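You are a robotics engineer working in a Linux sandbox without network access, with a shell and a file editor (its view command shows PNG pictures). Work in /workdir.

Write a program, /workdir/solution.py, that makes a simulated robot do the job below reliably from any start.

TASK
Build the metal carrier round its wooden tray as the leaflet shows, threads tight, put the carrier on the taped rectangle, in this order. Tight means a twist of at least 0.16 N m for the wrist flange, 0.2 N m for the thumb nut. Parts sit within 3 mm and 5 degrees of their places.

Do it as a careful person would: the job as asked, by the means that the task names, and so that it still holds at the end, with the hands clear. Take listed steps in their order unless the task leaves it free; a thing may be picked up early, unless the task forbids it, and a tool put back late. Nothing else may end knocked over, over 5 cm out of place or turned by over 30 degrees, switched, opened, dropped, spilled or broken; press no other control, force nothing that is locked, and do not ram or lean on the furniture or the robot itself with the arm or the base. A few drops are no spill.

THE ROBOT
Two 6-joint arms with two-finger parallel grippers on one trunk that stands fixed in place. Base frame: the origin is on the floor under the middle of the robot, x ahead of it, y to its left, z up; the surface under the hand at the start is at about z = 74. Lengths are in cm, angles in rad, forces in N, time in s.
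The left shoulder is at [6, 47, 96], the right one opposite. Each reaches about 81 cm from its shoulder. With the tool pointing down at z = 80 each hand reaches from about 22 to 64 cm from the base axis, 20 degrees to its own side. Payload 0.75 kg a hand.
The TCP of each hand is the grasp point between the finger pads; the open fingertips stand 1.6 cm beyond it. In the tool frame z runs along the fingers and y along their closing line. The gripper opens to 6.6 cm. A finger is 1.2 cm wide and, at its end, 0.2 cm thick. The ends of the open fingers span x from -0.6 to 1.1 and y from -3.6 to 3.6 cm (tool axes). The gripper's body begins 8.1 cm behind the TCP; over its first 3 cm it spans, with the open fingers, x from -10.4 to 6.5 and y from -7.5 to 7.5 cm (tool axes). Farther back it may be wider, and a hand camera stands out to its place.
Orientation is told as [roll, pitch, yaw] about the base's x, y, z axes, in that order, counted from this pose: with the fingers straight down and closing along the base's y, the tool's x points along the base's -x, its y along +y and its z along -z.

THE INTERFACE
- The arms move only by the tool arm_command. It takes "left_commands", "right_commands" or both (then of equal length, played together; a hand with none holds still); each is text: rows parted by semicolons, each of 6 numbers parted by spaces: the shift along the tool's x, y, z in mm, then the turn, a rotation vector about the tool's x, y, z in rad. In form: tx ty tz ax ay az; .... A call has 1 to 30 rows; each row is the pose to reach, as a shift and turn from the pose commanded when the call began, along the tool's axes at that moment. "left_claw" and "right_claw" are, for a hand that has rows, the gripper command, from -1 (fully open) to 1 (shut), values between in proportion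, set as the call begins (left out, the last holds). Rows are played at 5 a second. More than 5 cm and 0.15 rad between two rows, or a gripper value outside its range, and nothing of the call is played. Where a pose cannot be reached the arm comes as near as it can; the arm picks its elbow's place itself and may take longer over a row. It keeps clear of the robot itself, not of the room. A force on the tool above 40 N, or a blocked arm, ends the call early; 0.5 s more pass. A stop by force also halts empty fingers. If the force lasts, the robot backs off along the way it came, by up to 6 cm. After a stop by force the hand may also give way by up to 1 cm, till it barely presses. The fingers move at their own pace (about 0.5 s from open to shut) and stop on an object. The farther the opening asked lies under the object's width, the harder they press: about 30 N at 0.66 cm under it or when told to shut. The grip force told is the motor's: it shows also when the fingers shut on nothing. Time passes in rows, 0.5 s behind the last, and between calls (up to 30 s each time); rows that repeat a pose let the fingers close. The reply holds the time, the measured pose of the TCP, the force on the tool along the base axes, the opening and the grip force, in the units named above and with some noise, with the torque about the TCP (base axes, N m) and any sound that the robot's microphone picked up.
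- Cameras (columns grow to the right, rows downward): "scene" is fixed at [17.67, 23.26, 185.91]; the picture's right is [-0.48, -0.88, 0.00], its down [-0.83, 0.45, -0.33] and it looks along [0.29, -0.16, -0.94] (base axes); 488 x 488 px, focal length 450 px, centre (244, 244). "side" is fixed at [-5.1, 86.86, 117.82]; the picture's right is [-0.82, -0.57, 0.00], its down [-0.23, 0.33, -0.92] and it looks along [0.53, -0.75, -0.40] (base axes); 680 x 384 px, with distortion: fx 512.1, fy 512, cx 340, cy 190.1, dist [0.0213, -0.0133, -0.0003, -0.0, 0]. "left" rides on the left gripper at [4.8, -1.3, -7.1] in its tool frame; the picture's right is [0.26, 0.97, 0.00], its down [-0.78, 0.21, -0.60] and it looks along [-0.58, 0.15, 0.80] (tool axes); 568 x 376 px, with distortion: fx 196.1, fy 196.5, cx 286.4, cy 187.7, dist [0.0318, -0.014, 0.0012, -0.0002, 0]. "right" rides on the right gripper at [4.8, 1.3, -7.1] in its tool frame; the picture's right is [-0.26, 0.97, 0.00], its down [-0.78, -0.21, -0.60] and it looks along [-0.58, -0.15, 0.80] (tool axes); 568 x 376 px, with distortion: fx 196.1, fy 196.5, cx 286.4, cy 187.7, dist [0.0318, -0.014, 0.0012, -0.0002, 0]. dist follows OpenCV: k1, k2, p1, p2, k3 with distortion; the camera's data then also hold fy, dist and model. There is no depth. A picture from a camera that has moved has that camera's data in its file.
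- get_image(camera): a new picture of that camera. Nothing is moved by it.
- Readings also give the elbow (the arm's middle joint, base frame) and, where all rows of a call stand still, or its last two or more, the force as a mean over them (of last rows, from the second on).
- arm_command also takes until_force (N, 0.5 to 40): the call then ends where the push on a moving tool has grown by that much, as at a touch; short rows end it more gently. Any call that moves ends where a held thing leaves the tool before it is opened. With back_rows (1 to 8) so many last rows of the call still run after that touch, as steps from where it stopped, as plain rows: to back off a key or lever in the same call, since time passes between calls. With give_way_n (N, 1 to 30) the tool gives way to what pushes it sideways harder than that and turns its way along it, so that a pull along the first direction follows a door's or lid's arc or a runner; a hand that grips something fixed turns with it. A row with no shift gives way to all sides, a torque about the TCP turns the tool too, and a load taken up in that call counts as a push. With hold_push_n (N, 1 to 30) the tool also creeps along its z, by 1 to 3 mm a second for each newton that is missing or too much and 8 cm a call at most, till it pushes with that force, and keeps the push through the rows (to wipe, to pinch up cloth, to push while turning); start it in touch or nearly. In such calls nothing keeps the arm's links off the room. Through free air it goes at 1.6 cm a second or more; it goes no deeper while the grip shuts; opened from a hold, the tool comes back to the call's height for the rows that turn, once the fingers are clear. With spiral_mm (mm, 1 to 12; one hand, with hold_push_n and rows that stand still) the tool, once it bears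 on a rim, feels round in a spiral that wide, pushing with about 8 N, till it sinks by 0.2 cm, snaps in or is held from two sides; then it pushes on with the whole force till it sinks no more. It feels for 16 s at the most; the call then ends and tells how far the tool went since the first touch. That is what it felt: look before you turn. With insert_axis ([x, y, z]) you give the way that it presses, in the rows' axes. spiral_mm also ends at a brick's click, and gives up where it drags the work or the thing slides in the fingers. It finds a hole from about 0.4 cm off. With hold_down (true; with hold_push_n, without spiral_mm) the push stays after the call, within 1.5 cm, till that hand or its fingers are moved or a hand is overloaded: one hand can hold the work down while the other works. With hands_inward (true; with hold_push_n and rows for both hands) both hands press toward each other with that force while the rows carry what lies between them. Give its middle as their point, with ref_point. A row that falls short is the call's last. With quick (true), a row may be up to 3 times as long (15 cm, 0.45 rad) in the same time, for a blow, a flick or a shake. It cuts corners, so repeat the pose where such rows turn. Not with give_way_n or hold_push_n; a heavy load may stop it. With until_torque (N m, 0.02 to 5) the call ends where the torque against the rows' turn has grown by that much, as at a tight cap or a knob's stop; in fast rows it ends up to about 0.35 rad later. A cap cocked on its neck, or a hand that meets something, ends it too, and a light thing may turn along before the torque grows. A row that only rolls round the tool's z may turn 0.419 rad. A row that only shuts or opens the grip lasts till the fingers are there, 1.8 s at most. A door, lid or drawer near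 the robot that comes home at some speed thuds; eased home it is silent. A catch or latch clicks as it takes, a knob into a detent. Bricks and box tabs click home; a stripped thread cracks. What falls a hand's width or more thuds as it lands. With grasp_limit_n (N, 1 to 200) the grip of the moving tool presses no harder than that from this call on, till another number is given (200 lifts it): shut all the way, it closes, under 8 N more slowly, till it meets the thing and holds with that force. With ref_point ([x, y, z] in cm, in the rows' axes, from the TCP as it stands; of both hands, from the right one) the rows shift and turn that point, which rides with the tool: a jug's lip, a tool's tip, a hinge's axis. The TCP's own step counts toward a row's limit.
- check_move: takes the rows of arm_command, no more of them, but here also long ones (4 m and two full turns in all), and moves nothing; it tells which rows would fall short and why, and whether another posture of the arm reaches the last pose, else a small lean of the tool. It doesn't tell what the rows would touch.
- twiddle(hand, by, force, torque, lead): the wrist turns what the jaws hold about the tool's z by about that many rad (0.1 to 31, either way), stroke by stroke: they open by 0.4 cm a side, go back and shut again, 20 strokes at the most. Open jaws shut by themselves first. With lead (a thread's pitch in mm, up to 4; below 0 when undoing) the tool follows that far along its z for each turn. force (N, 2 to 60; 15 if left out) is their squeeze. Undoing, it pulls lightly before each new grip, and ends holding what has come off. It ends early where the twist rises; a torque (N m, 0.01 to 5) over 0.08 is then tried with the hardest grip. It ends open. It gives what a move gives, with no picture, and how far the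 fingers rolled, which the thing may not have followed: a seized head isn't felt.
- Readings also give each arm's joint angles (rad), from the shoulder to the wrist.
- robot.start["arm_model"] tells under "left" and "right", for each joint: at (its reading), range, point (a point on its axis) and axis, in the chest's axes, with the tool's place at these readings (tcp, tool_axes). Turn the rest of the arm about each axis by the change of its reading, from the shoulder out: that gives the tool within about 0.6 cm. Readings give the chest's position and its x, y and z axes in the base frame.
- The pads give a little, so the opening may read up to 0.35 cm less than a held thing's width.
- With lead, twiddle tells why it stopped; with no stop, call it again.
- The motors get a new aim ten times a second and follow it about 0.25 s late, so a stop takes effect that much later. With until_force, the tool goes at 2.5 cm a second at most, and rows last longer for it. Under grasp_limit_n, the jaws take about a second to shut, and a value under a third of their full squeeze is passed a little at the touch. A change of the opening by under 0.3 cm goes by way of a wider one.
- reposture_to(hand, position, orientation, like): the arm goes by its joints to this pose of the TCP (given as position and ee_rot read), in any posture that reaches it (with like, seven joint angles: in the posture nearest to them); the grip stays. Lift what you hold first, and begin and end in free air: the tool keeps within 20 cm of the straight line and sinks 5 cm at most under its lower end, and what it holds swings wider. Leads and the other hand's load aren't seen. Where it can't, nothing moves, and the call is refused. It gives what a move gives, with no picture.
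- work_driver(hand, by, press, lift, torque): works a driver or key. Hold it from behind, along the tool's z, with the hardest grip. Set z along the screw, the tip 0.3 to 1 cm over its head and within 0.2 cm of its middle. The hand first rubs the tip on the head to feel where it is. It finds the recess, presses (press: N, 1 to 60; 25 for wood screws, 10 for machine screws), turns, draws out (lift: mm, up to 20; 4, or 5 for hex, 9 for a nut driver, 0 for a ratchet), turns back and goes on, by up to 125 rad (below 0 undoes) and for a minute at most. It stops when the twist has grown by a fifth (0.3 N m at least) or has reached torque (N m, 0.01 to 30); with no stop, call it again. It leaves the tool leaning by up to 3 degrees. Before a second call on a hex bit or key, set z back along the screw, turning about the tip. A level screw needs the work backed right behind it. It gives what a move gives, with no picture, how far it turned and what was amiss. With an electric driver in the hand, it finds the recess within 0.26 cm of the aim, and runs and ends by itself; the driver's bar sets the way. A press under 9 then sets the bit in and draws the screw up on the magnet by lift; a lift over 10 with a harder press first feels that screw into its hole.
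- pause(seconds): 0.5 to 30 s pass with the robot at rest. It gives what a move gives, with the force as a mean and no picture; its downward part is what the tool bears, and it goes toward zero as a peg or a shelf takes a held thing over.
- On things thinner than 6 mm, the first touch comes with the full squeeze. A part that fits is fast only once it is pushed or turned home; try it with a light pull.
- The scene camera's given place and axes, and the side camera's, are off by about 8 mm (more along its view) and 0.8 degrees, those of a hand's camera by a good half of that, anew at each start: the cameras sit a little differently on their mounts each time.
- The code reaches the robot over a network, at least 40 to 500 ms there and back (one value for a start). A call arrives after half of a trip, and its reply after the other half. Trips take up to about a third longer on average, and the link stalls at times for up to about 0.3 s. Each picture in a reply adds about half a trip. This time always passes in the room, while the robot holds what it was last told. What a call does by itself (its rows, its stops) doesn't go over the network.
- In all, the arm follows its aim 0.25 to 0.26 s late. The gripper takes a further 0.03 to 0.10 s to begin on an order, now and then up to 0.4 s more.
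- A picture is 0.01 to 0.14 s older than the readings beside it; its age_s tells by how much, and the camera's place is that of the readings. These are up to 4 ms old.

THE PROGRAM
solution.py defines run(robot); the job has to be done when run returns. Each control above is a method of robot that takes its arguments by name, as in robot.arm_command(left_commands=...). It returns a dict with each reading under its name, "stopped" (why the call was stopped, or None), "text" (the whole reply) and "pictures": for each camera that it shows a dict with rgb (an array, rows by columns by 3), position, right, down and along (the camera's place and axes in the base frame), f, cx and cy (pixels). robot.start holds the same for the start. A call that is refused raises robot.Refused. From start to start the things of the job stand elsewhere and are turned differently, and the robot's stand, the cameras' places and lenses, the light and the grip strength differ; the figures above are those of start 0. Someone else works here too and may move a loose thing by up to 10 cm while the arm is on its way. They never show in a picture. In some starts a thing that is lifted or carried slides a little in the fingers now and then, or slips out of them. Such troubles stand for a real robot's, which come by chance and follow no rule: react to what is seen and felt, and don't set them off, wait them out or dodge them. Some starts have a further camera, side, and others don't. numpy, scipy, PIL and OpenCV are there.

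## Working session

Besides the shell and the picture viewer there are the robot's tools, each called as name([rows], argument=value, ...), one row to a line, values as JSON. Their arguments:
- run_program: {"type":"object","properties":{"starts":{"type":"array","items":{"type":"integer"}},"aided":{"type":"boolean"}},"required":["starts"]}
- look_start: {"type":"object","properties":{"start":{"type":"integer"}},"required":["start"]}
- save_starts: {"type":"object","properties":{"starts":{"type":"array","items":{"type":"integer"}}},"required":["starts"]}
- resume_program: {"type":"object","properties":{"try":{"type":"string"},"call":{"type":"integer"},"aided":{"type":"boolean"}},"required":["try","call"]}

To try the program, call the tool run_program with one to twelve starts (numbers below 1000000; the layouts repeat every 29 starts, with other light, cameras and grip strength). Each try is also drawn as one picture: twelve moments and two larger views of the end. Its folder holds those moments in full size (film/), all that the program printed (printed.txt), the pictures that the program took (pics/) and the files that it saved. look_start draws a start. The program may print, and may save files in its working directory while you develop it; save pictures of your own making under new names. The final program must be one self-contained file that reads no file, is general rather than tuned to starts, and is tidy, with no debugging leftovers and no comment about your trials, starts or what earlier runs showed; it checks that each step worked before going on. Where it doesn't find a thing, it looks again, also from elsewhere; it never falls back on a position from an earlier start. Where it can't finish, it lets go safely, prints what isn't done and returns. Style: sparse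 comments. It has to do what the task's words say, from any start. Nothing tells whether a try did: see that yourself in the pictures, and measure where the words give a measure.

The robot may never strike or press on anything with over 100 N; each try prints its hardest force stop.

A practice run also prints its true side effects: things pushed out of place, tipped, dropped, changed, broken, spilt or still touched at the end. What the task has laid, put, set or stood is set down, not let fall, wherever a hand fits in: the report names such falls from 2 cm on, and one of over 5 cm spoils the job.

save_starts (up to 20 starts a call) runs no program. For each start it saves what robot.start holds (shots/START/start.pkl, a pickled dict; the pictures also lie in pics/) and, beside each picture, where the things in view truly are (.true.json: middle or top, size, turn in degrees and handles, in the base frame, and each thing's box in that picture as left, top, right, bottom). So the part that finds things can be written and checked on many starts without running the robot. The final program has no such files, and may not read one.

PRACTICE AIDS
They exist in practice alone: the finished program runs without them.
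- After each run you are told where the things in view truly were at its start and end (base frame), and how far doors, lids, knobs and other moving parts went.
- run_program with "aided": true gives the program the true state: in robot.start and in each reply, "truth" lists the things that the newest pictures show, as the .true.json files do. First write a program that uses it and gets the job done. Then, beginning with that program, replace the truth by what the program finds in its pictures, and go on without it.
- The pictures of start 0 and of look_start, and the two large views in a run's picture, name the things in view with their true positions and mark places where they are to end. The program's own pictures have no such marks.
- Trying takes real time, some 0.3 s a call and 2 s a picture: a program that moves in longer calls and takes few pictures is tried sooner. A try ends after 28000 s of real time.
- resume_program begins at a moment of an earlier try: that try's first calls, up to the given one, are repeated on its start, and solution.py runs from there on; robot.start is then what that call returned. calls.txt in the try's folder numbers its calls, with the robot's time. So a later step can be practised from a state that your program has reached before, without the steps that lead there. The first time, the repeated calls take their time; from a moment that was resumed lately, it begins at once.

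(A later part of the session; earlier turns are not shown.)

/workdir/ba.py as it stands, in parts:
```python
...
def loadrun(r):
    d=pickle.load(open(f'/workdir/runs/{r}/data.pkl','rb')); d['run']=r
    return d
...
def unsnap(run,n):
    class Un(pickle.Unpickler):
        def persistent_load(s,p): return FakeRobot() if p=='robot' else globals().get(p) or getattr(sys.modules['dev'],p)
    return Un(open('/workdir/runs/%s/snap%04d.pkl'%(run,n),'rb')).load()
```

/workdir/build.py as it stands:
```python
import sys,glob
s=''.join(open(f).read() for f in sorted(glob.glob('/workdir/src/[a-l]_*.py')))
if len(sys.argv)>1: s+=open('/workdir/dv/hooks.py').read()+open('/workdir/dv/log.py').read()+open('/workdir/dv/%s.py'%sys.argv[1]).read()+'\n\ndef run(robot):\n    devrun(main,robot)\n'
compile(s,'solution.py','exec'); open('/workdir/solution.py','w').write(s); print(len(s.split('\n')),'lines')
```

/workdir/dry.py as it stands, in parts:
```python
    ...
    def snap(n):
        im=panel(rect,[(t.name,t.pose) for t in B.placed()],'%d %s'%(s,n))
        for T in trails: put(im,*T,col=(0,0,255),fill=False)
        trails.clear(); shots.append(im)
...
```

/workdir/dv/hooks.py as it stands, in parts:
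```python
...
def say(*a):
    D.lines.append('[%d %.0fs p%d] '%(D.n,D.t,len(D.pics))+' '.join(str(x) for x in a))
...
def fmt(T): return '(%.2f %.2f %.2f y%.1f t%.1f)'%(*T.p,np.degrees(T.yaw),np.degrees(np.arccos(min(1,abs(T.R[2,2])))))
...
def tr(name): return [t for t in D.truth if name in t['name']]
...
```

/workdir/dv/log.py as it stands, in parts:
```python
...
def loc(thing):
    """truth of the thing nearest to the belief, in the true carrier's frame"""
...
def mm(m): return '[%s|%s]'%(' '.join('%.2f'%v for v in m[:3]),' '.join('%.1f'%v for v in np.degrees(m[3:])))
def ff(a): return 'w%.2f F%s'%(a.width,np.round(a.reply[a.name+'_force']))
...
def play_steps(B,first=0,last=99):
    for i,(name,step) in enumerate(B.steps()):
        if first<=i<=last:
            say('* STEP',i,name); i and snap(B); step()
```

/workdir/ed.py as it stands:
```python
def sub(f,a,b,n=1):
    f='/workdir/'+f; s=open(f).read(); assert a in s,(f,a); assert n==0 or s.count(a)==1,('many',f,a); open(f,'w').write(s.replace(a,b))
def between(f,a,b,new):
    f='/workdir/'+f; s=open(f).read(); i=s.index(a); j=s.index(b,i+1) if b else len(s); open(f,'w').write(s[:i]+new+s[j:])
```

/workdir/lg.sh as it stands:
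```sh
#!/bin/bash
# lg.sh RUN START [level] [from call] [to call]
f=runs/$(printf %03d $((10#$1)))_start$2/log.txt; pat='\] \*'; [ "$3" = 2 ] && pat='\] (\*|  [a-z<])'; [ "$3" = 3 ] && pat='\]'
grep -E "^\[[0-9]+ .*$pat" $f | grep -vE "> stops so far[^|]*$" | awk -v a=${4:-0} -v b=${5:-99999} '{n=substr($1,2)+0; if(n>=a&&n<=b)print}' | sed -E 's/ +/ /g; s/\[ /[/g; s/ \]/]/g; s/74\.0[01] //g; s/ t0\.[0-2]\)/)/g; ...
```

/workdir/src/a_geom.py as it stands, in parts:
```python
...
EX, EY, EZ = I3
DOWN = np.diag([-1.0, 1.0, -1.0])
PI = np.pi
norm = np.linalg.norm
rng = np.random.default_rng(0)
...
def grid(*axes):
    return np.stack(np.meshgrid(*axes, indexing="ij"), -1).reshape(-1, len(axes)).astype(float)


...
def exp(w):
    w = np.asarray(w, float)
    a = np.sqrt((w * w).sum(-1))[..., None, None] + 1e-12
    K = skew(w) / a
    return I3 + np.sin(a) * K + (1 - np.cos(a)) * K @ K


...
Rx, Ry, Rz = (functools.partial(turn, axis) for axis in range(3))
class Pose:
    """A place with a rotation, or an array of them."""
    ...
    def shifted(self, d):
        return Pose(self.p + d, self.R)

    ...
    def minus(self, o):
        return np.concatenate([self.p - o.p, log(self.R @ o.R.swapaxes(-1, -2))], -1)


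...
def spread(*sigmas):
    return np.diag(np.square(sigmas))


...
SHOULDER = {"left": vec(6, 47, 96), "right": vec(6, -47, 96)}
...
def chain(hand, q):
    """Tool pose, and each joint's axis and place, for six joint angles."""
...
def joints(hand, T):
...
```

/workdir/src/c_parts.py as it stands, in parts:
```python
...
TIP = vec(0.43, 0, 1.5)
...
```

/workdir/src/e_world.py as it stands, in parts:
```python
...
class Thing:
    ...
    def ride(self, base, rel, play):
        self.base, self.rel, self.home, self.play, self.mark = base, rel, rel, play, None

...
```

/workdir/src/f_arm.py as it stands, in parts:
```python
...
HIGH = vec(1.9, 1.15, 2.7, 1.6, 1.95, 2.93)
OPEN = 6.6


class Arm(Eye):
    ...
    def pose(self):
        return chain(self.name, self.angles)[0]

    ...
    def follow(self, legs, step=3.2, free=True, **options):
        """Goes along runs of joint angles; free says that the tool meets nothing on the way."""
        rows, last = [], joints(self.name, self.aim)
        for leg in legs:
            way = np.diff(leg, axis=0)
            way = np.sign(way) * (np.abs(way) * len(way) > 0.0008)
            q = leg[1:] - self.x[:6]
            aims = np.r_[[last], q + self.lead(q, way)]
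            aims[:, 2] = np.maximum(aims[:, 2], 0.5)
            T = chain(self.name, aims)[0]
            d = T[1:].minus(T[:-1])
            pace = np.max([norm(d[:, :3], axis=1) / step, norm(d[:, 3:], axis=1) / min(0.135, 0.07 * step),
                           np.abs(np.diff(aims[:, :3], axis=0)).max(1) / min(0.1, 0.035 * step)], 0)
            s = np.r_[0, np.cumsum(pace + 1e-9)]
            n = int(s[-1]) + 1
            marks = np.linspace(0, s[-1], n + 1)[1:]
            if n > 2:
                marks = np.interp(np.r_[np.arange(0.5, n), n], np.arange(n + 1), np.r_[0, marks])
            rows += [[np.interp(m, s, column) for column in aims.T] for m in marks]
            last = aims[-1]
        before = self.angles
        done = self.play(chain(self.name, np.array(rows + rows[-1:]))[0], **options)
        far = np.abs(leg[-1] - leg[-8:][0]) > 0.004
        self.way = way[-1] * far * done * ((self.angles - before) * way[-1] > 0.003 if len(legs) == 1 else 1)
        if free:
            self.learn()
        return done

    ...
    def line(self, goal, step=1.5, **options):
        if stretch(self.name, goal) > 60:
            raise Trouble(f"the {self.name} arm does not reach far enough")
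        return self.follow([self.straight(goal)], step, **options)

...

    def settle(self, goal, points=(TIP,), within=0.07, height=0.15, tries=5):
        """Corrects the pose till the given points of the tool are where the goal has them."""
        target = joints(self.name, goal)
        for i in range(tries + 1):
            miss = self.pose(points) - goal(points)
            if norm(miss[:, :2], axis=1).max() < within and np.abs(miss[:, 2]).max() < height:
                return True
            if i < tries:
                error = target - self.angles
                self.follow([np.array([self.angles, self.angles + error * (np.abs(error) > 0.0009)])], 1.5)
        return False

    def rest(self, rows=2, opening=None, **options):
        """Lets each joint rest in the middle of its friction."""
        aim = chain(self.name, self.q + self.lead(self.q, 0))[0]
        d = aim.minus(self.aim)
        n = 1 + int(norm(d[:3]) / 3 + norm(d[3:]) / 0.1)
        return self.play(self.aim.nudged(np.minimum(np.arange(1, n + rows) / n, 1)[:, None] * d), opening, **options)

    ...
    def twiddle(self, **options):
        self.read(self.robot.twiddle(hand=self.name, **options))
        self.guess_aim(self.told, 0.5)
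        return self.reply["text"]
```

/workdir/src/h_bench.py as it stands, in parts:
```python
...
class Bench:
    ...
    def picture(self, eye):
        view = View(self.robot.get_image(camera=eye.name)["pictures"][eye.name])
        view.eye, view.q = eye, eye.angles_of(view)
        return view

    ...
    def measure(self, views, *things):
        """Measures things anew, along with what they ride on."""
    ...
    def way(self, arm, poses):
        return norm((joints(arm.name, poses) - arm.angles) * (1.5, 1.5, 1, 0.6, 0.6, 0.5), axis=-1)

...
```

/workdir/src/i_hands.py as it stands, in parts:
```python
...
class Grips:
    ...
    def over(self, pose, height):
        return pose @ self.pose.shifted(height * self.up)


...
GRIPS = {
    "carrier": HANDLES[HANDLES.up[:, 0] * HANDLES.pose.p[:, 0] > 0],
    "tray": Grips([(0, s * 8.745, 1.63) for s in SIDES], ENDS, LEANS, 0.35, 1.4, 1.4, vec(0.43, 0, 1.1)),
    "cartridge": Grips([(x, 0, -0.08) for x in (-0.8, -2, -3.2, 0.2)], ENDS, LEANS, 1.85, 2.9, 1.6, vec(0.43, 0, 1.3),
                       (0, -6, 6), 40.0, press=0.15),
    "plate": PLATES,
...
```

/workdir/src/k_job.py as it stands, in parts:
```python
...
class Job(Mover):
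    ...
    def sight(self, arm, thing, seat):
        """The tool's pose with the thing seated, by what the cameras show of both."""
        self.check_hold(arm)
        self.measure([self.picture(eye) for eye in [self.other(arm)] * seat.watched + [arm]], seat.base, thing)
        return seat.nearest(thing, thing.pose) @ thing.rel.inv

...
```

```bash
cd /workdir; cat ba.py; cat vw.py
```

```text
from dev import *
import inspect
from scipy.spatial import cKDTree
MAKE=dict(leaflet=leaflet_shape,rectangle=tape_shape,carrier=carrier_shape,tray=tray_shape,pad=pad_shape,rack=rack_shape,head=head_shape,flange=flange_shape,nut=nut_shape,coupler=coupler_shape,cartridge=cartridge_shape,plate=plate_shape)
_S={}
def SH(n):
    if n not in _S: _S[n]=MAKE[n]()
    return _S[n]
def loadrun(r):
    d=pickle.load(open(f'/workdir/runs/{r}/data.pkl','rb')); d['run']=r
    return d
def view_of(d,i):
    p=dict(d['pics'][i]); p['rgb']=cv2.imdecode(p['rgb'],1); v=View(p); v.p=p; v.i=i; v.run=d['run']
    x=d['x'][p['cam']] if 0 else p['x']
    m=Pose(*p['mount']).nudged(x[6:])
    v.mount=m
    v.cam=m if p['cam']=='scene' else chain(p['cam'],p['q']+x[:6])[0]@m
    v.fing=[] if p['cam']=='scene' else [(finger_shape(round(p['width'],1)),m.inv,0.12)]
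    return v
def others_of(v,skip,rel=None):
    out=list(v.fing)
    fix=Pose() if rel is None else rel@(v.cam.inv@Pose(*v.p['state'][skip][1])).inv
    for j,(n,T) in enumerate(v.p['state']):
        if T is not None and j!=skip and len(SH(n).solids) and norm(T[0]-v.cam.p)<50: out.append((SH(n),fix@v.cam.inv@Pose(*T),0.06))
    return out
def collect(runs,name,far=28,part=.3):
    out=[]
    for r in runs:
        d=loadrun(r)
        for i,p in enumerate(d['pics']):
            fs={f['i']:f for f in p['fits'] if p['state'][f['i']][0]==name and f['part']>part and f['share']>.5 and norm(f['rel'][0])<far}
            if fs and p['cam']!='scene':
                v=view_of(d,i)
                for f in fs.values():
                    rel=Pose(*f['rel']); out.append([v,rel,others_of(v,f['i'],rel)])
    return out
def dims(make): return {k:p.default for k,p in inspect.signature(make).parameters.items()}
def bundle(items,make,free=None,D=None,sig=(2,1.5,1,1,1),sd=0.3,px=2.5,prior=(.15,.15,.15,.006),fixed=(),zprior=.08):
    D0={**dims(make),**(D or {})}; D=dict(D0); free=[k for k in (free or D) if k not in fixed]; n=len(free); r0=[it[1] for it in items]
    for s in sig:
        sh=make(**D); shs=[make(**{**D,k:D[k]+1e-3}) for k in free]
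        H=np.zeros((n+6*len(items),)*2); b=np.zeros(len(H)); rms=[]
        for i,(v,rel,oth) in enumerate(items):
            E=visible(v,sh,rel,oth,px); sl=slice(n+6*i,n+6*i+6)
            R=both(rel.R); pr=R@np.diag([1/.5**2,1/.5**2,1/zprior**2,1/prior[3]**2,1/prior[3]**2,1/.03**2])@R.T
            H[sl,sl]+=pr; b[sl]-=pr@rel.minus(r0[i])
            if len(E)<5: continue
            r,w,J,share=matches(v,E,rel,s); w=w/s**2*.5
            eye=rel.inv.p
            step=round(0.1*1.5**round(np.log(max(px*max(norm(rel.p),9)/v.f[0],0.1)/0.1)/np.log(1.5)),3)
            A=np.zeros((len(E),n+6)); A[:,n:]=J
            for j,s2 in enumerate(shs):
                E2=s2.edges(eye,step); dd,ix=cKDTree(np.c_[E2[:,:3],E2[:,3:6]*.02]).query(np.c_[E[:,:3],E[:,3:6]*.02])
                d=(E2[ix,:3]-E[:,:3])/1e-3; d[dd>0.005]=0
                A[:,j]=np.sum(J[:,:3]*(d@rel.R.T),1)
            at=np.r_[np.arange(n),n+6*i+np.arange(6)]
            H[np.ix_(at,at)]+=A.T@(A*w[:,None]); b[at]+=A.T@(w*r); rms.append((np.sqrt(w@r**2/w.sum()),share))
        for j,k in enumerate(free): H[j,j]+=1/sd**2; b[j]+=(D0[k]-D[k])/sd**2
        x=np.linalg.solve(H,b)
        for j,k in enumerate(free): D[k]+=x[j]
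        for i,it in enumerate(items): it[1]=it[1].nudged(x[n+6*i:n+6*i+6])
    C=np.sqrt(np.diag(np.linalg.inv(H)))
    print(', '.join('%s=%.3f(%.0f)'%(k,D[k],C[j]*1000) for j,k in enumerate(free))); print('rms,share',np.mean(rms,0),len(items))
    return D
def show(items,sh,out='v/a.png',cols=4,W=380,raw=True,gam=1):
    ims=[]
    for v,rel,oth in items:
        E=sh.edges(rel.inv.p,.3); uv=v.project(rel(E[:,:3])); uv=uv[v.inside(uv)]; 
        a=np.maximum(uv.min(0)-6,0).astype(int); b=(uv.max(0)+6).astype(int); s=max(1,int(np.ceil(W/(b-a).max())))
        for items_ in ([[]] if raw else [])+[[(sh,rel)]]:
            im=draw(v,items_,s,(*a,*b),oth,gam=gam); k=W/max(im.shape[:2]); ims.append(lab(cv2.resize(im,None,fx=k,fy=k,interpolation=cv2.INTER_AREA),'%s %d'%(v.run[-3:],v.i)))
    mont(ims,cols,out)
R6=['006_start%d'%s for s in (0,4,6,28)]
def calls(run,a,b,hand='left',name=None):
    d=loadrun(run)
    for n,(k,args,r) in enumerate(d['calls'],1):
        if a<=n<=b:
            T=[(t.get('centre'),t.get('yaw'),t.get('tilt')) for t in r.get('truth',[]) if name and name in t['name']]
            if T and hand+'_position' in r: T=min(T,key=lambda t:norm(np.array(t[0])-r[hand+'_position']))
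            print(n,k[:5],'%.1f'%r.get('time',0),{x[-6:]:(y.count(';')+1 if 'commands' in x else np.round(y,2) if isinstance(y,float) else y) for x,y in args.items()},*[r.get(hand+'_'+x) for x in('position','gripper_width','finger_force','force')],r.get('stopped') or '',T or '')
class FakeRobot:
    Refused=ValueError
def unsnap(run,n):
    class Un(pickle.Unpickler):
        def persistent_load(s,p): return FakeRobot() if p=='robot' else globals().get(p) or getattr(sys.modules['dev'],p)
    return Un(open('/workdir/runs/%s/snap%04d.pkl'%(run,n),'rb')).load()
# vw.py RUN:START:pic[,pic..][:r|a|c] ... [s=scale] [c=cols]   r raw, a all believed things, default = fits; add z to crop to the last fit
from ba import *
def show(spec,s):
    run,st,pics,*mode=spec.split(':'); mode=(mode or [''])[0]; d=loadrun('%03d_start%s'%(int(run),st)); out=[]
    for i in map(int,pics.split(',')):
        v=view_of(d,i); S=v.p['state']
        fits={f['i']:f for f in v.p['fits']}
        items=[(SH(S[j][0]),Pose(*f['rel'])) for j,f in fits.items()]
        if 'a' in mode: items=[(SH(n),v.cam.inv@Pose(*T)) for n,T in S if T is not None]
        if 'l' in mode: items=items[-1:]
        crop=None
        if 'z' in mode:
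            sh,rel=items[-1]; uv=v.project(rel(visible(v,sh,rel,v.fing)[:,:3])); a=np.maximum(uv.min(0)-25,0).astype(int); b=(uv.max(0)+25).astype(int); crop=(*a,*b)
        out.append(lab(draw(v,[] if 'r' in mode else items,s,crop,v.fing,col=(255,255,0),gam=.75),'%s p%d'%(st,i)))
    return out
if __name__=='__main__':
    o=dict(a.split('=') for a in sys.argv[1:] if '=' in a)
    ims=[i for a in sys.argv[1:] if '=' not in a for i in show(a,int(o.get('s',1)))]
    mont(ims,int(o.get('c',min(len(ims),3 if o.get('s','1')=='1' else 2))))
```

```bash
cd /workdir && cat ed.py && cp -r src old/src_run9 && python - <<'E'
from ed import *
f='src/f_arm.py'
sub(f,'''            q = leg[1:] - self.x[:6]
            aims = np.r_[[last], q + self.lead(q, way)]
''','''            q = leg - self.x[:6]
            aims = np.r_[[last], q + self.lead(q, np.r_[way[:1], way])]
''')
sub(f,'''            pace = np.max([norm(d[:, :3], axis=1) / step, norm(d[:, 3:], axis=1) / min(0.135, 0.07 * step),
                           np.abs(np.diff(aims[:, :3], axis=0)).max(1) / min(0.1, 0.035 * step)], 0)
''','''            most = np.r_[3.2, np.full(len(way), step)]
            pace = np.max([norm(d[:, :3], axis=1) / most, norm(d[:, 3:], axis=1) / np.minimum(0.135, 0.07 * most),
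                           np.abs(np.diff(aims[:, :3], axis=0)).max(1) / np.minimum(0.1, 0.035 * most)], 0)
''')
between(f,'    def settle(','    def rest(','''    def settle(self, goal, points=(TIP,), within=0.07, height=0.15, tries=5, hover=0.0):
        """Brings points of the tool to where the goal has them, by as few joints as will do.

        With hover it stays that much higher, so that a dip takes the points there.
        """
        urge = np.zeros(6)
        for i in range(tries + 1):
            q = self.angles
            tool, axes, hubs = chain(self.name, q)
            shifts = np.r_[np.cross(axes[:, None], tool(points) - hubs[:, None]), [tool(points) - goal(points)]]
            up = shifts[..., 2].mean(1)
            A = np.c_[shifts[..., :2].reshape(7, -1) / within, np.r_[axes, [tool.minus(goal)[3:]]] / 0.02]
            A = np.c_[A - bool(hover) * np.outer(up / up[1], A[1]), (up - hover * (np.arange(7) == 6)) / height]
            slope, miss = A[:6], A[6]
            if np.abs(miss).max() < 1:
                return True
            if i < tries:
                some = SUBSETS[:, :, None] * slope
                steps = -np.linalg.solve(some @ some.swapaxes(1, 2) + 400 * np.eye(6), some @ miss[:, None])[..., 0]
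                left = np.square(miss + steps @ slope).sum(1) + SUBSETS @ np.square(0.003 * norm(slope, axis=1))
                step = steps[left.argmin()]
                self.follow([np.array([q, q + step + urge * np.sign(step)])], 1.5)
                urge = np.minimum(urge + 0.001, 0.004) * ((self.angles - q) * step < 0.25 * step ** 2)
        return False

    def dip(self, z, step=0.3):
        """Goes up or down to a height by the shoulder alone; friction holds the other joints."""
        q, at = self.angles, self.pose.p
        swing = (at[2] - z) / norm((at - SHOULDER[self.name])[:2])
        return self.follow([np.array([q, q + swing * np.eye(6)[1]])], step, free=swing < 0)

''')
sub(f,'OPEN = 6.6\n','OPEN = 6.6\nSUBSETS = grid(*[(0, 1)] * 6)[1:]\n')
E
cat > dv/e6.py <<'E'
def tt(thing):
    L=tr(thing.name)
    if not L: return None
    return min(L,key=lambda t:norm(np.array(t.get('centre',t.get('top')))-thing.pose.p))
def tz(thing):
    t=tt(thing); return t.get('centre',t.get('top'))[2] if t else 0
def st(arm,thing,seat,tag): say('* ',tag,mm(seat.miss(thing)),ff(arm),'M',arm.reply[arm.name+'_moment'],'q6 %.2f'%arm.q[5],loc(thing))
def peck(B,arm,thing,seat):
    for k in range(10):
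        if k%3==0:
            for _ in range(3):
                goal=B.sight(arm,thing,seat); over=goal.shifted((seat.mouth+.6)*EZ)
                if norm(over.p-arm.pose.p)<.6: break
                arm.line(over.shifted(.3*EZ),.6)
        mouth=goal.shifted(seat.mouth*EZ+(k>1)*rng.normal(size=3)*(.07,.07,0))
        arm.settle(mouth,thing.rel(seat.points),.045,.2,10,.5); st(arm,thing,seat,'hover')
        arm.dip(mouth.p[2]-.6); st(arm,thing,seat,'dipped')
        if arm.pose.p[2]<mouth.p[2]-.25 or norm(seat.miss(thing)[:2])<.09: break
        arm.dip(mouth.p[2]+.5)
    arm.dip(arm.pose.p[2]-.6); st(arm,thing,seat,'dipped more')
    B.sight(arm,thing,seat); snap(B)
    return goal
def screw_on(B,arm,thing,seat):
    goal=peck(B,arm,thing,seat)
    lead=1.0
    for i in range(7):
        z0=tz(thing); by=6.3 if i==0 else 31
        text=arm.twiddle(by=by,force=15,torque=.28,lead=lead)
        arm.rest(); st(arm,thing,seat,'twiddled')
        thing.ride(seat.base,seat.rel@Pose((0,0,max(0,seat.miss(thing)[2]))),spread(.1,.1,.5,.01,.01,.01))
        try: B.measure([B.picture(arm)],seat.base,thing)
        except Unseen: say('* unseen')
        st(arm,thing,seat,'seen dz %.2f'%(tz(thing)-z0)); say('*  tool',fmt(arm.pose),mm(thing.pose.minus(arm.pose))); snap(B)
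        if abs(tz(thing)-z0)>5: raise RuntimeError('lost')
        if i and (abs(tz(thing)-z0)<.03 or 'stopped' in text and seat.miss(thing)[2]<.2): break
        g=GRIPS[thing.name]; g=g[np.argmin(norm((thing.pose@g.pose).minus(arm.pose),axis=1))]
        R=Rz(arm.pose.yaw+PI)@DOWN
        arm.settle(Pose((thing.pose@g.pose).p,R),[g.pad],.08,.12,6)
def click_on(B,arm,thing,seat):
    goal=peck(B,arm,thing,seat)
    for d in (.8,1.5,2.5):
        arm.line(arm.pose.shifted(-d*EZ),.3,free=False); st(arm,thing,seat,'pushed %.1f'%d)
        if 'click' in arm.reply['text']: break
    arm.line(arm.pose.shifted(.5*EZ),.3,free=False); st(arm,thing,seat,'pulled')
Job.screw_on=screw_on; Job.click_on=click_on
def rec(B,trouble): say('* TROUBLE',trouble); raise RuntimeError('stop')
Job.recover=rec
def main(robot):
    B=unsnap('/workdir/runs/009_start33/snap0475.pkl',robot)
    try: play_steps(B,7)
    finally: snap(B)
E
python build.py e6; sed -n 470,480p runs/009_start33/calls.txt | cut -c1-150
```

```text
def sub(f,a,b,n=1):
    f='/workdir/'+f; s=open(f).read(); assert a in s,(f,a); assert n==0 or s.count(a)==1,('many',f,a); open(f,'w').write(s.replace(a,b))
def between(f,a,b,new):
    f='/workdir/'+f; s=open(f).read(); i=s.index(a); j=s.index(b,i+1) if b else len(s); open(f,'w').write(s[:i]+new+s[j:])
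2398 lines
470 855.5 s arm_command
471 855.5 s get_image
472 857.7 s arm_command
473 858.8 s arm_command
474 858.9 s get_image
475 860.2 s arm_command
476 862.0 s arm_command
477 862.0 s get_image
478 871.5 s arm_command
479 871.6 s get_image
480 920.3 s twiddle
```

```bash
cd /workdir && grep -n "def dip\|def settle\|SUBSETS" src/f_arm.py && tail -5 solution.py && ls runs | tail -12
```

```text
8:SUBSETS = grid(*[(0, 1)] * 6)[1:]
154:    def settle(self, goal, points=(TIP,), within=0.07, height=0.15, tries=5, hover=0.0):
171:                some = SUBSETS[:, :, None] * slope
173:                left = np.square(miss + steps @ slope).sum(1) + SUBSETS @ np.square(0.003 * norm(slope, axis=1))
179:    def dip(self, z, step=0.3):
    finally: snap(B)


def run(robot):
    devrun(main,robot)
008_start14
008_start16
008_start4
008_start8
009_start1
009_start10
009_start14
009_start16
009_start23
009_start3
009_start33
009_start37
```

resume_program(try="009_start33", call=475, aided=true)

```text
start 33: the program ran to its end; ended at 994 s after 33 calls; force stops 0; side effects: none; picture: runs/010_start33/film.png
truly, at the start (base frame, cm): carrier middle [46.8, 5.0, 82.9], turned -90.0 degrees; short wooden tray middle [42.4, 30.8, 75.1], turned -81.0 degrees; inert cartridge middle [35.0, 49.1, 75.4], turned 10.0 degrees; inert cartridge middle [38.3, 49.6, 75.4], turned 10.0 degrees; inert cartridge middle [41.7, 50.0, 75.4], turned 10.0 degrees; inert cartridge middle [45.1, 50.5, 75.4], turned 10.0 degrees; inert cartridge middle [48.4, 51.0, 75.4], turned 10.0 degrees; pierced side plate middle [59.7, 43.3, 82.5], turned 12.0 degrees; pierced side plate middle [64.6, 44.4, 82.5], turned 12.0 degrees; air cylinder head middle [31.3, -5.1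, 76.3], turned 89.0 degrees; thumb nut middle [60.6, 14.0, 74.7], turned -1.0 degrees; thumb nut middle [46.6, -21.5, 74.7], turned -11.0 degrees; wrist flange middle [65.9, 19.9, 75.8], turned 46.0 degrees; blue air coupler middle [60.3, 28.1, 75.4], turned 130.0 degrees; blue air coupler middle [62.1, -15.5, 75.4], turned -102.0 degrees; taped rectangle top [42.5, -28.5, 74.0], turned -90.0 degrees
truly, at the end (base frame, cm): carrier middle [40.3, 21.3, 82.9], turned -96.0 degrees; short wooden tray middle [41.1, 21.2, 75.5], turned 85.0 degrees; inert cartridge middle [48.1, 20.5, 75.7], turned 171.0 degrees; inert cartridge middle [34.3, 21.8, 75.7], turned -4.0 degrees; inert cartridge middle [37.8, 21.5, 75.7], turned 175.0 degrees; inert cartridge middle [44.5, 20.9, 75.7], turned 176.0 degrees; inert cartridge middle [41.1, 21.2, 75.7], turned 37.0 degrees; pierced side plate middle [41.8, 29.3, 81.9], turned -96.0 degrees; pierced side plate middle [40.2, 13.2, 81.9], turned 84.0 degrees; air cylinder head middle [41.0, 21.2, 91.7], turned -96.0 degrees; thumb nut middle [41.9, 30.9, 91.5], turned 45.0 degrees; thumb nut middle [46.6, -21.5, 74.7], turned -11.0 degrees; wrist flange middle [65.9, 19.9, 75.8], turned 46.0 degrees; blue air coupler middle [60.3, 28.1, 75.4], turned 130.0 degrees; blue air coupler middle [62.1, -15.5, 75.4], turned -102.0 degrees; taped rectangle top [42.5, -28.5, 74.0], turned -90.0 degrees
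^^^^^^^^^^^^^^^^^^^^^^^^^^^^^^^^^^^^^
  File "solution.py", line 2147, in fill
    self.persist(self.install, [t for t in things if all(s.thing is not t for s in seats)], seat, fasten)
    ~~~~~~~~~~~~^^^^^^^^^^^^^^^^^^^^^^^^^^^^^^^^^^^^^^^^^^^^^^^^^^^^^^^^^^^^^^^^^^^^^^^^^^^^^^^^^^^^^^^^^
  File "solution.py", line 2142, in persist
    self.recover(trouble)
    ~~~~~~~~~~~~^^^^^^^^^
  File "solution.py", line 2388, in rec
    def rec(B,trouble): say('* TROUBLE',trouble); raise RuntimeError('stop')
                                                  ^^^^^^^^^^^^^^^^^^^^^^^^^^
RuntimeError: stop

[508 994s p6] real 181 cpu 2
```

```bash
cd /workdir && W=260 ./lg.sh 10 33 3 | grep -v "^\[[0-9]* [0-9]*s p[0-9]*\] [0-9]* left carrier" | head -70
```

```text
[475 0s p0] * STEP 7 the thumb nuts
[477 861s p1] 0 left head sh0.84 ti0.48 pa0.26 off0.7 d [-0.04 0.02 -0.02] [0.1 0.5 -0.]
[477 861s p1] 0 left nut sh0.97 ti0.76 pa0.79 off0.8 d [-0.01 0.04 0.02] [0.1 -0. 0.]
[477 861s p1] sight nut [0.18 -0.04 3.38|0.4 0.1 -0.0] w2.49 F[-2. -1. -8.] T[-9.59 -0.03 20.3] y-63 t1
[479 863s p2] 1 left head sh0.83 ti0.45 pa0.21 off0.9 d [-0. -0.03 -0.02] [0.1 0.3 0.3]
[479 863s p2] 1 left nut sh0.99 ti0.76 pa0.79 off0.5 d [-0.01 0.02 -0.01] [0.1 -0.1 0.]
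[479 863s p2] sight nut [0.18 0.01 2.68|0.2 0.3 0.0] w2.49 F[2. -3. 5.] T[-9.6 0.07 19.6] y-63 t1
[489 873s p2] settle False 10 [0.05 0.01 0.47|1.1 0.8 -0.1]
[489 873s p2] * hover [-0.05 0.01 2.20|-0.9 1.1 -0.0] w2.49 F[1. -0. -3.] M [-0.2, -0.2, 0.01] q6 -2.22 T[-9.59 -0.03 19.1] y-63 t2
[490 875s p2] * dipped [-0.07 -0.03 1.38|-2.0 1.4 -0.0] w2.49 F[-1. 1. 2.] M [0.05, 0.27, 0.03] q6 -2.22 T[-9.69 -0.04 18.2] y-63 t3
[491 876s p2] * dipped more [-0.11 -0.04 0.96|-2.5 1.7 -0.0] w2.49 F[-6. 2. 1.] M [-0.05, -0.01, 0.01] q6 -2.22 T[-9.69 -0.04 17.8] y-63 t4
[492 876s p3] 2 left head sh0.76 ti0.26 pa0.15 off1.5 d [-0.02 -0.1 0.06] [0.1 -0. 0.3]
[492 876s p3] 2 left nut sh0.99 ti0.84 pa0.79 off0.5 d [0.01 0.02 -0.] [0.2 -0.3 -0.]
[492 876s p3] sight nut [0.01 -0.07 0.85|-2.3 1.7 -0.0] w2.49 F[-6. 2. 1.] T[-9.69 -0.04 17.8] y-63 t4
[493 920s p3] <twiddle> stopped: the force on the tool changed by as much as was asked; the commanded pose is now the measured one | fingers rolled: 1.693 | strokes: 2
[494 921s p3] * twiddled [-0.10 0.14 2.44|-4.1 3.1 -0.1] w6.56 F[-4. 2. -6.] M [-0.03, -0.2, -0.08] q6 -2.97 T[-9.7 0.06 17.5] y-158 t0
[495 921s p4] 3 left head sh0.86 ti0.77 pa0.71 off1.7 d [-0.09 -0.06 0.06] [0. -0.6 -0.4]
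[495 921s p4] 3 left nut sh0.97 ti0.69 pa1.00 off2.5 d [0.04 0.07 -1.83] [-0.1 -0.2 0.]
[495 921s p4] * seen dz -0.30 [-0.04 0.02 0.69|0.1 -0.0 0.0] w6.56 F[-4. 2. -6.] M [-0.03, -0.2, -0.08] q6 -2.96 T[-9.7 0.06 17.5] y-158 t0
[495 921s p4] * tool (42.13 31.05 94.56 y-18.7 t5.1) [0.12 0.02 -3.74|-97.1 149.5 7.3]
[501 929s p4] settle False 6 [0.38 0.19 1.33|-1.8 -1.6 0.5]
[502 988s p4] <twiddle> stopped: the force on the tool changed by as much as was asked; the commanded pose is now the measured one | fingers rolled: 1.187 | strokes: 2
[503 989s p4] * twiddled [-0.04 0.02 0.69|0.1 -0.0 0.0] w6.57 F[-6. 2. -5.] M [-0.22, -0.27, 0.0] q6 -2.67 T[-9.71 -0.11 17.5] y141 t0
[504 989s p5] 4 left head sh0.86 ti0.63 pa0.72 off1.8 d [0.08 -0.14 0.06] [0.1 -0.3 -0.1]
[504 989s p5] 4 left nut sh0.88 ti0.63 pa1.00 off0.5 d [-0.06 0.06 -0.13] [-0. -0.1 0.]
[504 989s p5] * seen dz 0.00 [-0.02 -0.03 0.59|0.1 -0.0 0.0] w6.57 F[-6. 2. -5.] M [-0.22, -0.27, 0.0] q6 -2.67 T[-9.71 -0.11 17.5] y141 t0
[504 989s p5] * tool (41.91 30.84 94.44 y0.0 t2.6) [0.44 -0.22 -3.71|-118.7 131.9 2.0]
[508 994s p6] 5 left head sh0.84 ti0.73 pa0.88 off1.3 d [-0.03 -0.11 0.01] [0.1 0.5 0.1]
[508 994s p6] 5 left nut sh0.85 ti0.63 pa1.00 off0.2 d [0.02 0.06 -0.] [0. -0. 0.]
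[508 994s p6] * TROUBLE the nut does not sit right
[508 994s p6] Traceback (most recent call last):
[508 994s p6] real 181 cpu 2
[508 994s p6] left x [0.55 0.08 -0.25 -0.55 -1.38 -3.68] [0.84 -0.3 -1.04] [-0.27 0.12 0.27] stick [0.5 0.9 0.1 0.2 -1. 0.3]
[508 994s p6] right x [-1.64 -0.67 0.56 3.58 0.55 1.06] [0.03 0.14 -0.5] [-0.02 -0.2 -0.16] stick [0.5 -1.4 -0.2 0.6 0.2 0.2]
```

```bash
cd /workdir && python - <<'E'
from ba import *
d=loadrun('010_start33')
for n,(k,a,r) in enumerate(d['calls'],476):
    if k=='twiddle': print(n,a); print(r['text'][:1500].split('truth')[0]); print([x for x in r if x not in('text',)])
for n,(k,a,r) in enumerate(d['calls'],476):
    if k!='get_image': print(n,k[:4],'%.1f'%r['time'],r['left_position'],np.round(np.array(r['left_joint angles']),3),r['left_force'],r['left_gripper_width'],r['left_finger_force'])
E
```

```text
493 {'hand': 'left', 'by': 6.3, 'force': 15, 'torque': 0.28, 'lead': 1.0}
time: 920.1
left_position: [41.74, 31.81, 94.29]
left_ee_rot: [-0.04, -0.111, 2.893]
left_force: [-7.5, 4.7, -3.7]
left_moment: [-0.14, -0.29, -0.03]
left_gripper_width: 6.56
left_finger_force: 0.1
left_joint angles: [0.414, 0.234, 0.0, 1.665, -0.023, 1.36, -2.974]
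left_elbow: [17.46, 41.71, 124.15]
right_position: [18.76, -64.02, 97.0]
right_ee_rot: [-0.062, -0.002, -0.836]
right_force: [-0.5, 0.0, 0.6]
right_moment: [-0.03, 0.0, -0.02]
right_gripper_width: 6.55
right_finger_force: 0.1
right_joint angles: [-0.871, -0.445, 0.0, 2.311, -0.063, 1.274, -0.017]
right_elbow: [0.94, -41.42, 125.62]
chest position: [-0.0, -0.01, 96.01]
chest axes: [[1.0, 0.0, 0.0], [0.0, 1.0, 0.0], [0.0, 0.0, 1.0]]
stopped: the force on the tool changed by as much as was asked; the commanded pose is now the measured one
fingers rolled: 1.693
strokes: 2
['stopped', 'time', 'left_position', 'left_ee_rot', 'left_force', 'left_moment', 'left_gripper_width', 'left_finger_force', 'left_joint angles', 'left_elbow', 'right_position', 'right_ee_rot', 'right_force', 'right_moment', 'right_gripper_width', 'right_finger_force', 'right_joint angles', 'right_elbow', 'chest position', 'chest axes', 'fingers rolled', 'strokes', 'truth']
502 {'hand': 'left', 'by': 31, 'force': 15, 'torque': 0.28, 'lead': 1.0}
time: 988.3
left_position: [41.58, 31.38, 94.06]
left_ee_rot: [-0.004, -0.072, -3.063]
left_force: [-5.5, 2.4, -2.5]
left_moment: [-0.23, -0.36, 0.05]
left_gripper_width: 6.57
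left_finger_force: 0.5
left_joint angles: [0.398, 0.204, 0.0, 1.714, 0.03, 1.288, -2.676]
left_elbow: [17.0, 42.39, 124.32]
right_position: [18.76, -64.02, 97.0]
right_ee_rot: [-0.062, -0.002, -0.836]
right_force: [0.4, -0.4, -0.2]
right_moment: [0.01, 0.01, -0.01]
right_gripper_width: 6.55
right_finger_force: 0.0
right_joint angles: [-0.871, -0.445, 0.0, 2.311, -0.063, 1.274, -0.017]
right_elbow: [0.94, -41.42, 125.62]
chest position: [-0.0, -0.01, 96.01]
chest axes: [[1.0, 0.0, 0.0], [0.0, 1.0, 0.0], [0.0, 0.0, 1.0]]
stopped: the force on the tool changed by as much as was asked; the commanded pose is now the measured one
fingers rolled: 1.187
strokes: 2
['stopped', 'time', 'left_position', 'left_ee_rot', 'left_force', 'left_moment', 'left_gripper_width', 'left_finger_force', 'left_joint angles', 'left_elbow', 'right_position', 'right_ee_rot', 'right_force', 'right_moment', 'right_gripper_width', 'right_finger_force', 'right_joint angles', 'right_elbow', 'chest position', 'chest axes', 'fingers rolled', 'strokes', 'truth']
476 arm_ 861.2 [41.63, 31.69, 95.4] [ 0.405  0.168  0.     1.716  0.002  1.29  -2.229] [-1.9, -0.9, -7.9] 2.49 23.7
478 arm_ 862.8 [41.71, 31.67, 94.71] [ 0.405  0.18   0.     1.724  0.002  1.274 -2.229] [2.3, -2.6, 5.4] 2.49 23.7
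480 arm_ 864.2 [41.77, 31.68, 94.31] [ 0.408  0.188  0.     1.724 -0.009  1.269 -2.225] [-5.3, 2.9, -0.7] 2.49 23.9
481 arm_ 865.1 [41.56, 31.69, 94.31] [ 0.408  0.19   0.     1.724 -0.005  1.279 -2.227] [-6.7, 2.3, -5.3] 2.49 24.3
482 arm_ 866.1 [41.59, 31.71, 94.34] [ 0.408  0.188  0.     1.724 -0.005  1.279 -2.22 ] [-2.8, 2.4, -3.7] 2.49 23.8
483 arm_ 867.0 [41.61, 31.7, 94.36] [ 0.408  0.188  0.     1.723 -0.005  1.279 -2.22 ] [-4.8, 2.1, -3.9] 2.49 23.9
484 arm_ 868.0 [41.69, 31.68, 94.31] [ 0.408  0.19   0.     1.723 -0.005  1.276 -2.224] [-6.0, 3.0, 0.1] 2.49 23.9
485 arm_ 869.0 [41.68, 31.69, 94.32] [ 0.408  0.19   0.     1.723 -0.007  1.278 -2.224] [-3.7, 1.9, -5.0] 2.49 23.7
486 arm_ 870.0 [41.69, 31.69, 94.34] [ 0.408  0.19   0.     1.721 -0.007  1.278 -2.224] [-3.4, 1.7, -4.7] 2.49 24.5
487 arm_ 870.9 [41.7, 31.68, 94.35] [ 0.408  0.19   0.     1.721 -0.007  1.278 -2.224] [-5.4, 2.1, 0.5] 2.49 24.3
488 arm_ 871.9 [41.68, 31.69, 94.2] [ 0.408  0.195  0.     1.721 -0.007  1.278 -2.224] [-6.8, 3.2, -1.3] 2.49 23.9
489 arm_ 872.9 [41.67, 31.71, 94.2] [ 0.408  0.195  0.     1.721 -0.007  1.279 -2.224] [1.2, -0.3, -2.8] 2.49 24.1
490 arm_ 874.6 [41.66, 31.72, 93.39] [ 0.408  0.216  0.     1.719 -0.007  1.279 -2.224] [-1.2, 1.4, 2.5] 2.49 24.5
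491 arm_ 876.2 [41.67, 31.75, 92.98] [ 0.408  0.227  0.     1.719 -0.009  1.279 -2.224] [-6.5, 2.3, 0.8] 2.49 23.9
493 twid 920.1 [41.74, 31.81, 94.29] [ 0.414  0.234  0.     1.665 -0.023  1.36  -2.974] [-7.5, 4.7, -3.7] 6.56 0.1
494 arm_ 921.3 [41.79, 31.64, 94.55] [ 0.417  0.234  0.     1.655 -0.023  1.367 -2.971] [-4.2, 1.6, -5.8] 6.56 0.1
496 arm_ 922.9 [42.05, 31.54, 94.34] [ 0.419  0.192  0.     1.719 -0.026  1.262 -2.967] [9.2, -1.2, 10.0] 6.48 0.0
497 arm_ 924.0 [42.13, 31.66, 94.04] [ 0.414  0.164  0.     1.768 -0.024  1.189 -2.972] [5.7, 0.2, 29.9] 6.46 0.0
498 arm_ 925.2 [42.11, 31.69, 94.01] [ 0.407  0.166  0.     1.768 -0.01   1.192 -2.976] [-9.9, 6.5, 23.3] 6.47 0.0
499 arm_ 926.4 [42.12, 31.69, 93.99] [ 0.398  0.168  0.     1.765  0.005  1.194 -2.99 ] [-11.2, 9.1, 24.5] 6.45 0.0
500 arm_ 927.5 [42.1, 31.69, 93.96] [ 0.393  0.169  0.     1.765  0.019  1.196 -2.993] [-8.1, 9.3, 23.7] 6.43 0.1
501 arm_ 928.7 [42.13, 31.68, 93.92] [ 0.387  0.171  0.     1.765  0.028  1.196 -3.004] [-4.4, 8.4, 27.5] 6.44 0.1
502 twid 988.3 [41.58, 31.38, 94.06] [ 0.398  0.204  0.     1.714  0.03   1.288 -2.676] [-5.5, 2.4, -2.5] 6.57 0.5
503 arm_ 989.2 [41.56, 31.41, 94.41] [ 0.398  0.204  0.     1.7    0.03   1.309 -2.676] [-5.7, 2.4, -5.1] 6.57 0.0
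505 arm_ 990.6 [41.5, 31.33, 94.54] [ 0.401  0.204  0.     1.696  0.03   1.316 -2.672] [-4.0, 2.6, -6.1] 6.57 0.1
506 arm_ 992.1 [41.5, 31.35, 94.65] [ 0.401  0.204  0.     1.693  0.028  1.321 -2.67 ] [-4.2, 2.4, -5.4] 3.27 0.1
507 arm_ 993.9 [41.63, 31.34, 97.87] [ 0.401  0.176  0.     1.621  0.024  1.415 -2.667] [0.1, -0.1, -7.2] 3.27 0.1
```

View /workdir/runs/010_start33/film.png

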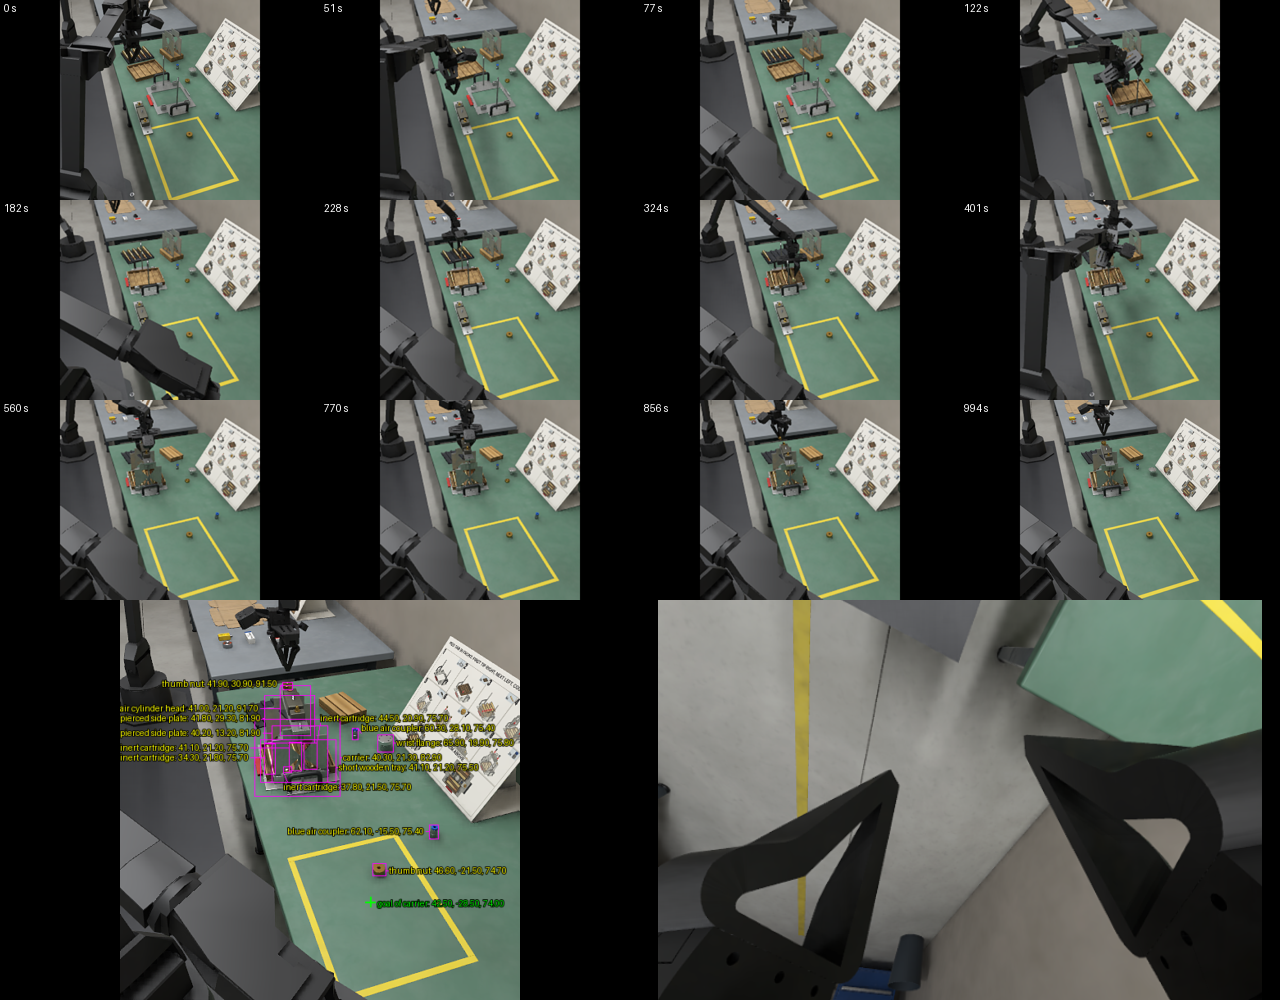

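```bash
cd /workdir && cat > t9.py <<'E'
from ba import *
X=[];Y=[];S=[]
for run in ['009_start%d'%s for s in (1,3,10,14,23,33,37)]:
    d=loadrun(run); prev=None
    for k,a,r in d['calls']:
        if k!='arm_command':
            if k!='get_image': prev=None
            continue
        roll,pitch,yaw=r['left_ee_rot']; T=Pose(r['left_position'],Rz(yaw)@Ry(pitch)@Rx(roll)@DOWN); q=joints('left',T)
        tool,ax,pt=chain('left',q); J=np.c_[np.cross(ax,tool.p-pt)/100,ax]
        tau=J@np.r_[r['left_force'],r['left_moment']]
        if prev is not None and 'left_commands' in a and not r['stopped']:
            row=np.array(a['left_commands'].split(';')[-1].split(),float)
            if norm(row[:3])<30 and norm(row[3:])<.1:
                q1=joints('left',prev[0]@Pose(row[:3]/10,exp(row[3:])))
                X.append(q1-q); Y.append(tau-prev[1]); S.append(run)
        prev=None if r['stopped'] else (T,tau)
X=np.array(X);Y=np.array(Y);S=np.array(S); print(len(X))
for j in range(6):
    x,y=X[:,j],Y[:,j]; ok=np.abs(x)<.05
    print(j,'k',(x[ok]@y[ok])/(x[ok]@x[ok]),'kinv',(y[ok]@y[ok])/(x[ok]@y[ok]),'corr %.2f'%np.corrcoef(x[ok],y[ok])[0,1],'sd x %.4f'%x[ok].std(),[round((x[ok&(S==s)]@y[ok&(S==s)])/(x[ok&(S==s)]@x[ok&(S==s)])) for s in np.unique(S)])
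E
OMP_NUM_THREADS=1 python t9.py
```

```text
1545
0 k -71.79685558237844 kinv -800.0490750506269 corr -0.30 sd x 0.0030 [-46, -47, -93, -67, -115, -86, -78]
1 k -105.95353050773868 kinv -204.59197796581944 corr -0.72 sd x 0.0208 [-131, -50, -99, -78, -78, -105, -105]
2 k -330.28287232202354 kinv -500.1647457018954 corr -0.81 sd x 0.0093 [-324, -352, -284, -303, -361, -299, -351]
3 k -3.400234540265828 kinv -1135.3108301038278 corr -0.05 sd x 0.0057 [3, 4, -7, 6, -17, -25, -11]
4 k -49.5848838014327 kinv -2169.65535784714 corr -0.15 sd x 0.0060 [-29, -65, -62, -136, -49, -81, -3]
5 k -1.1680576613006386 kinv -73.72236373573314 corr -0.13 sd x 0.0069 [0, -5, -2, -2, -1, -1, -2]
```

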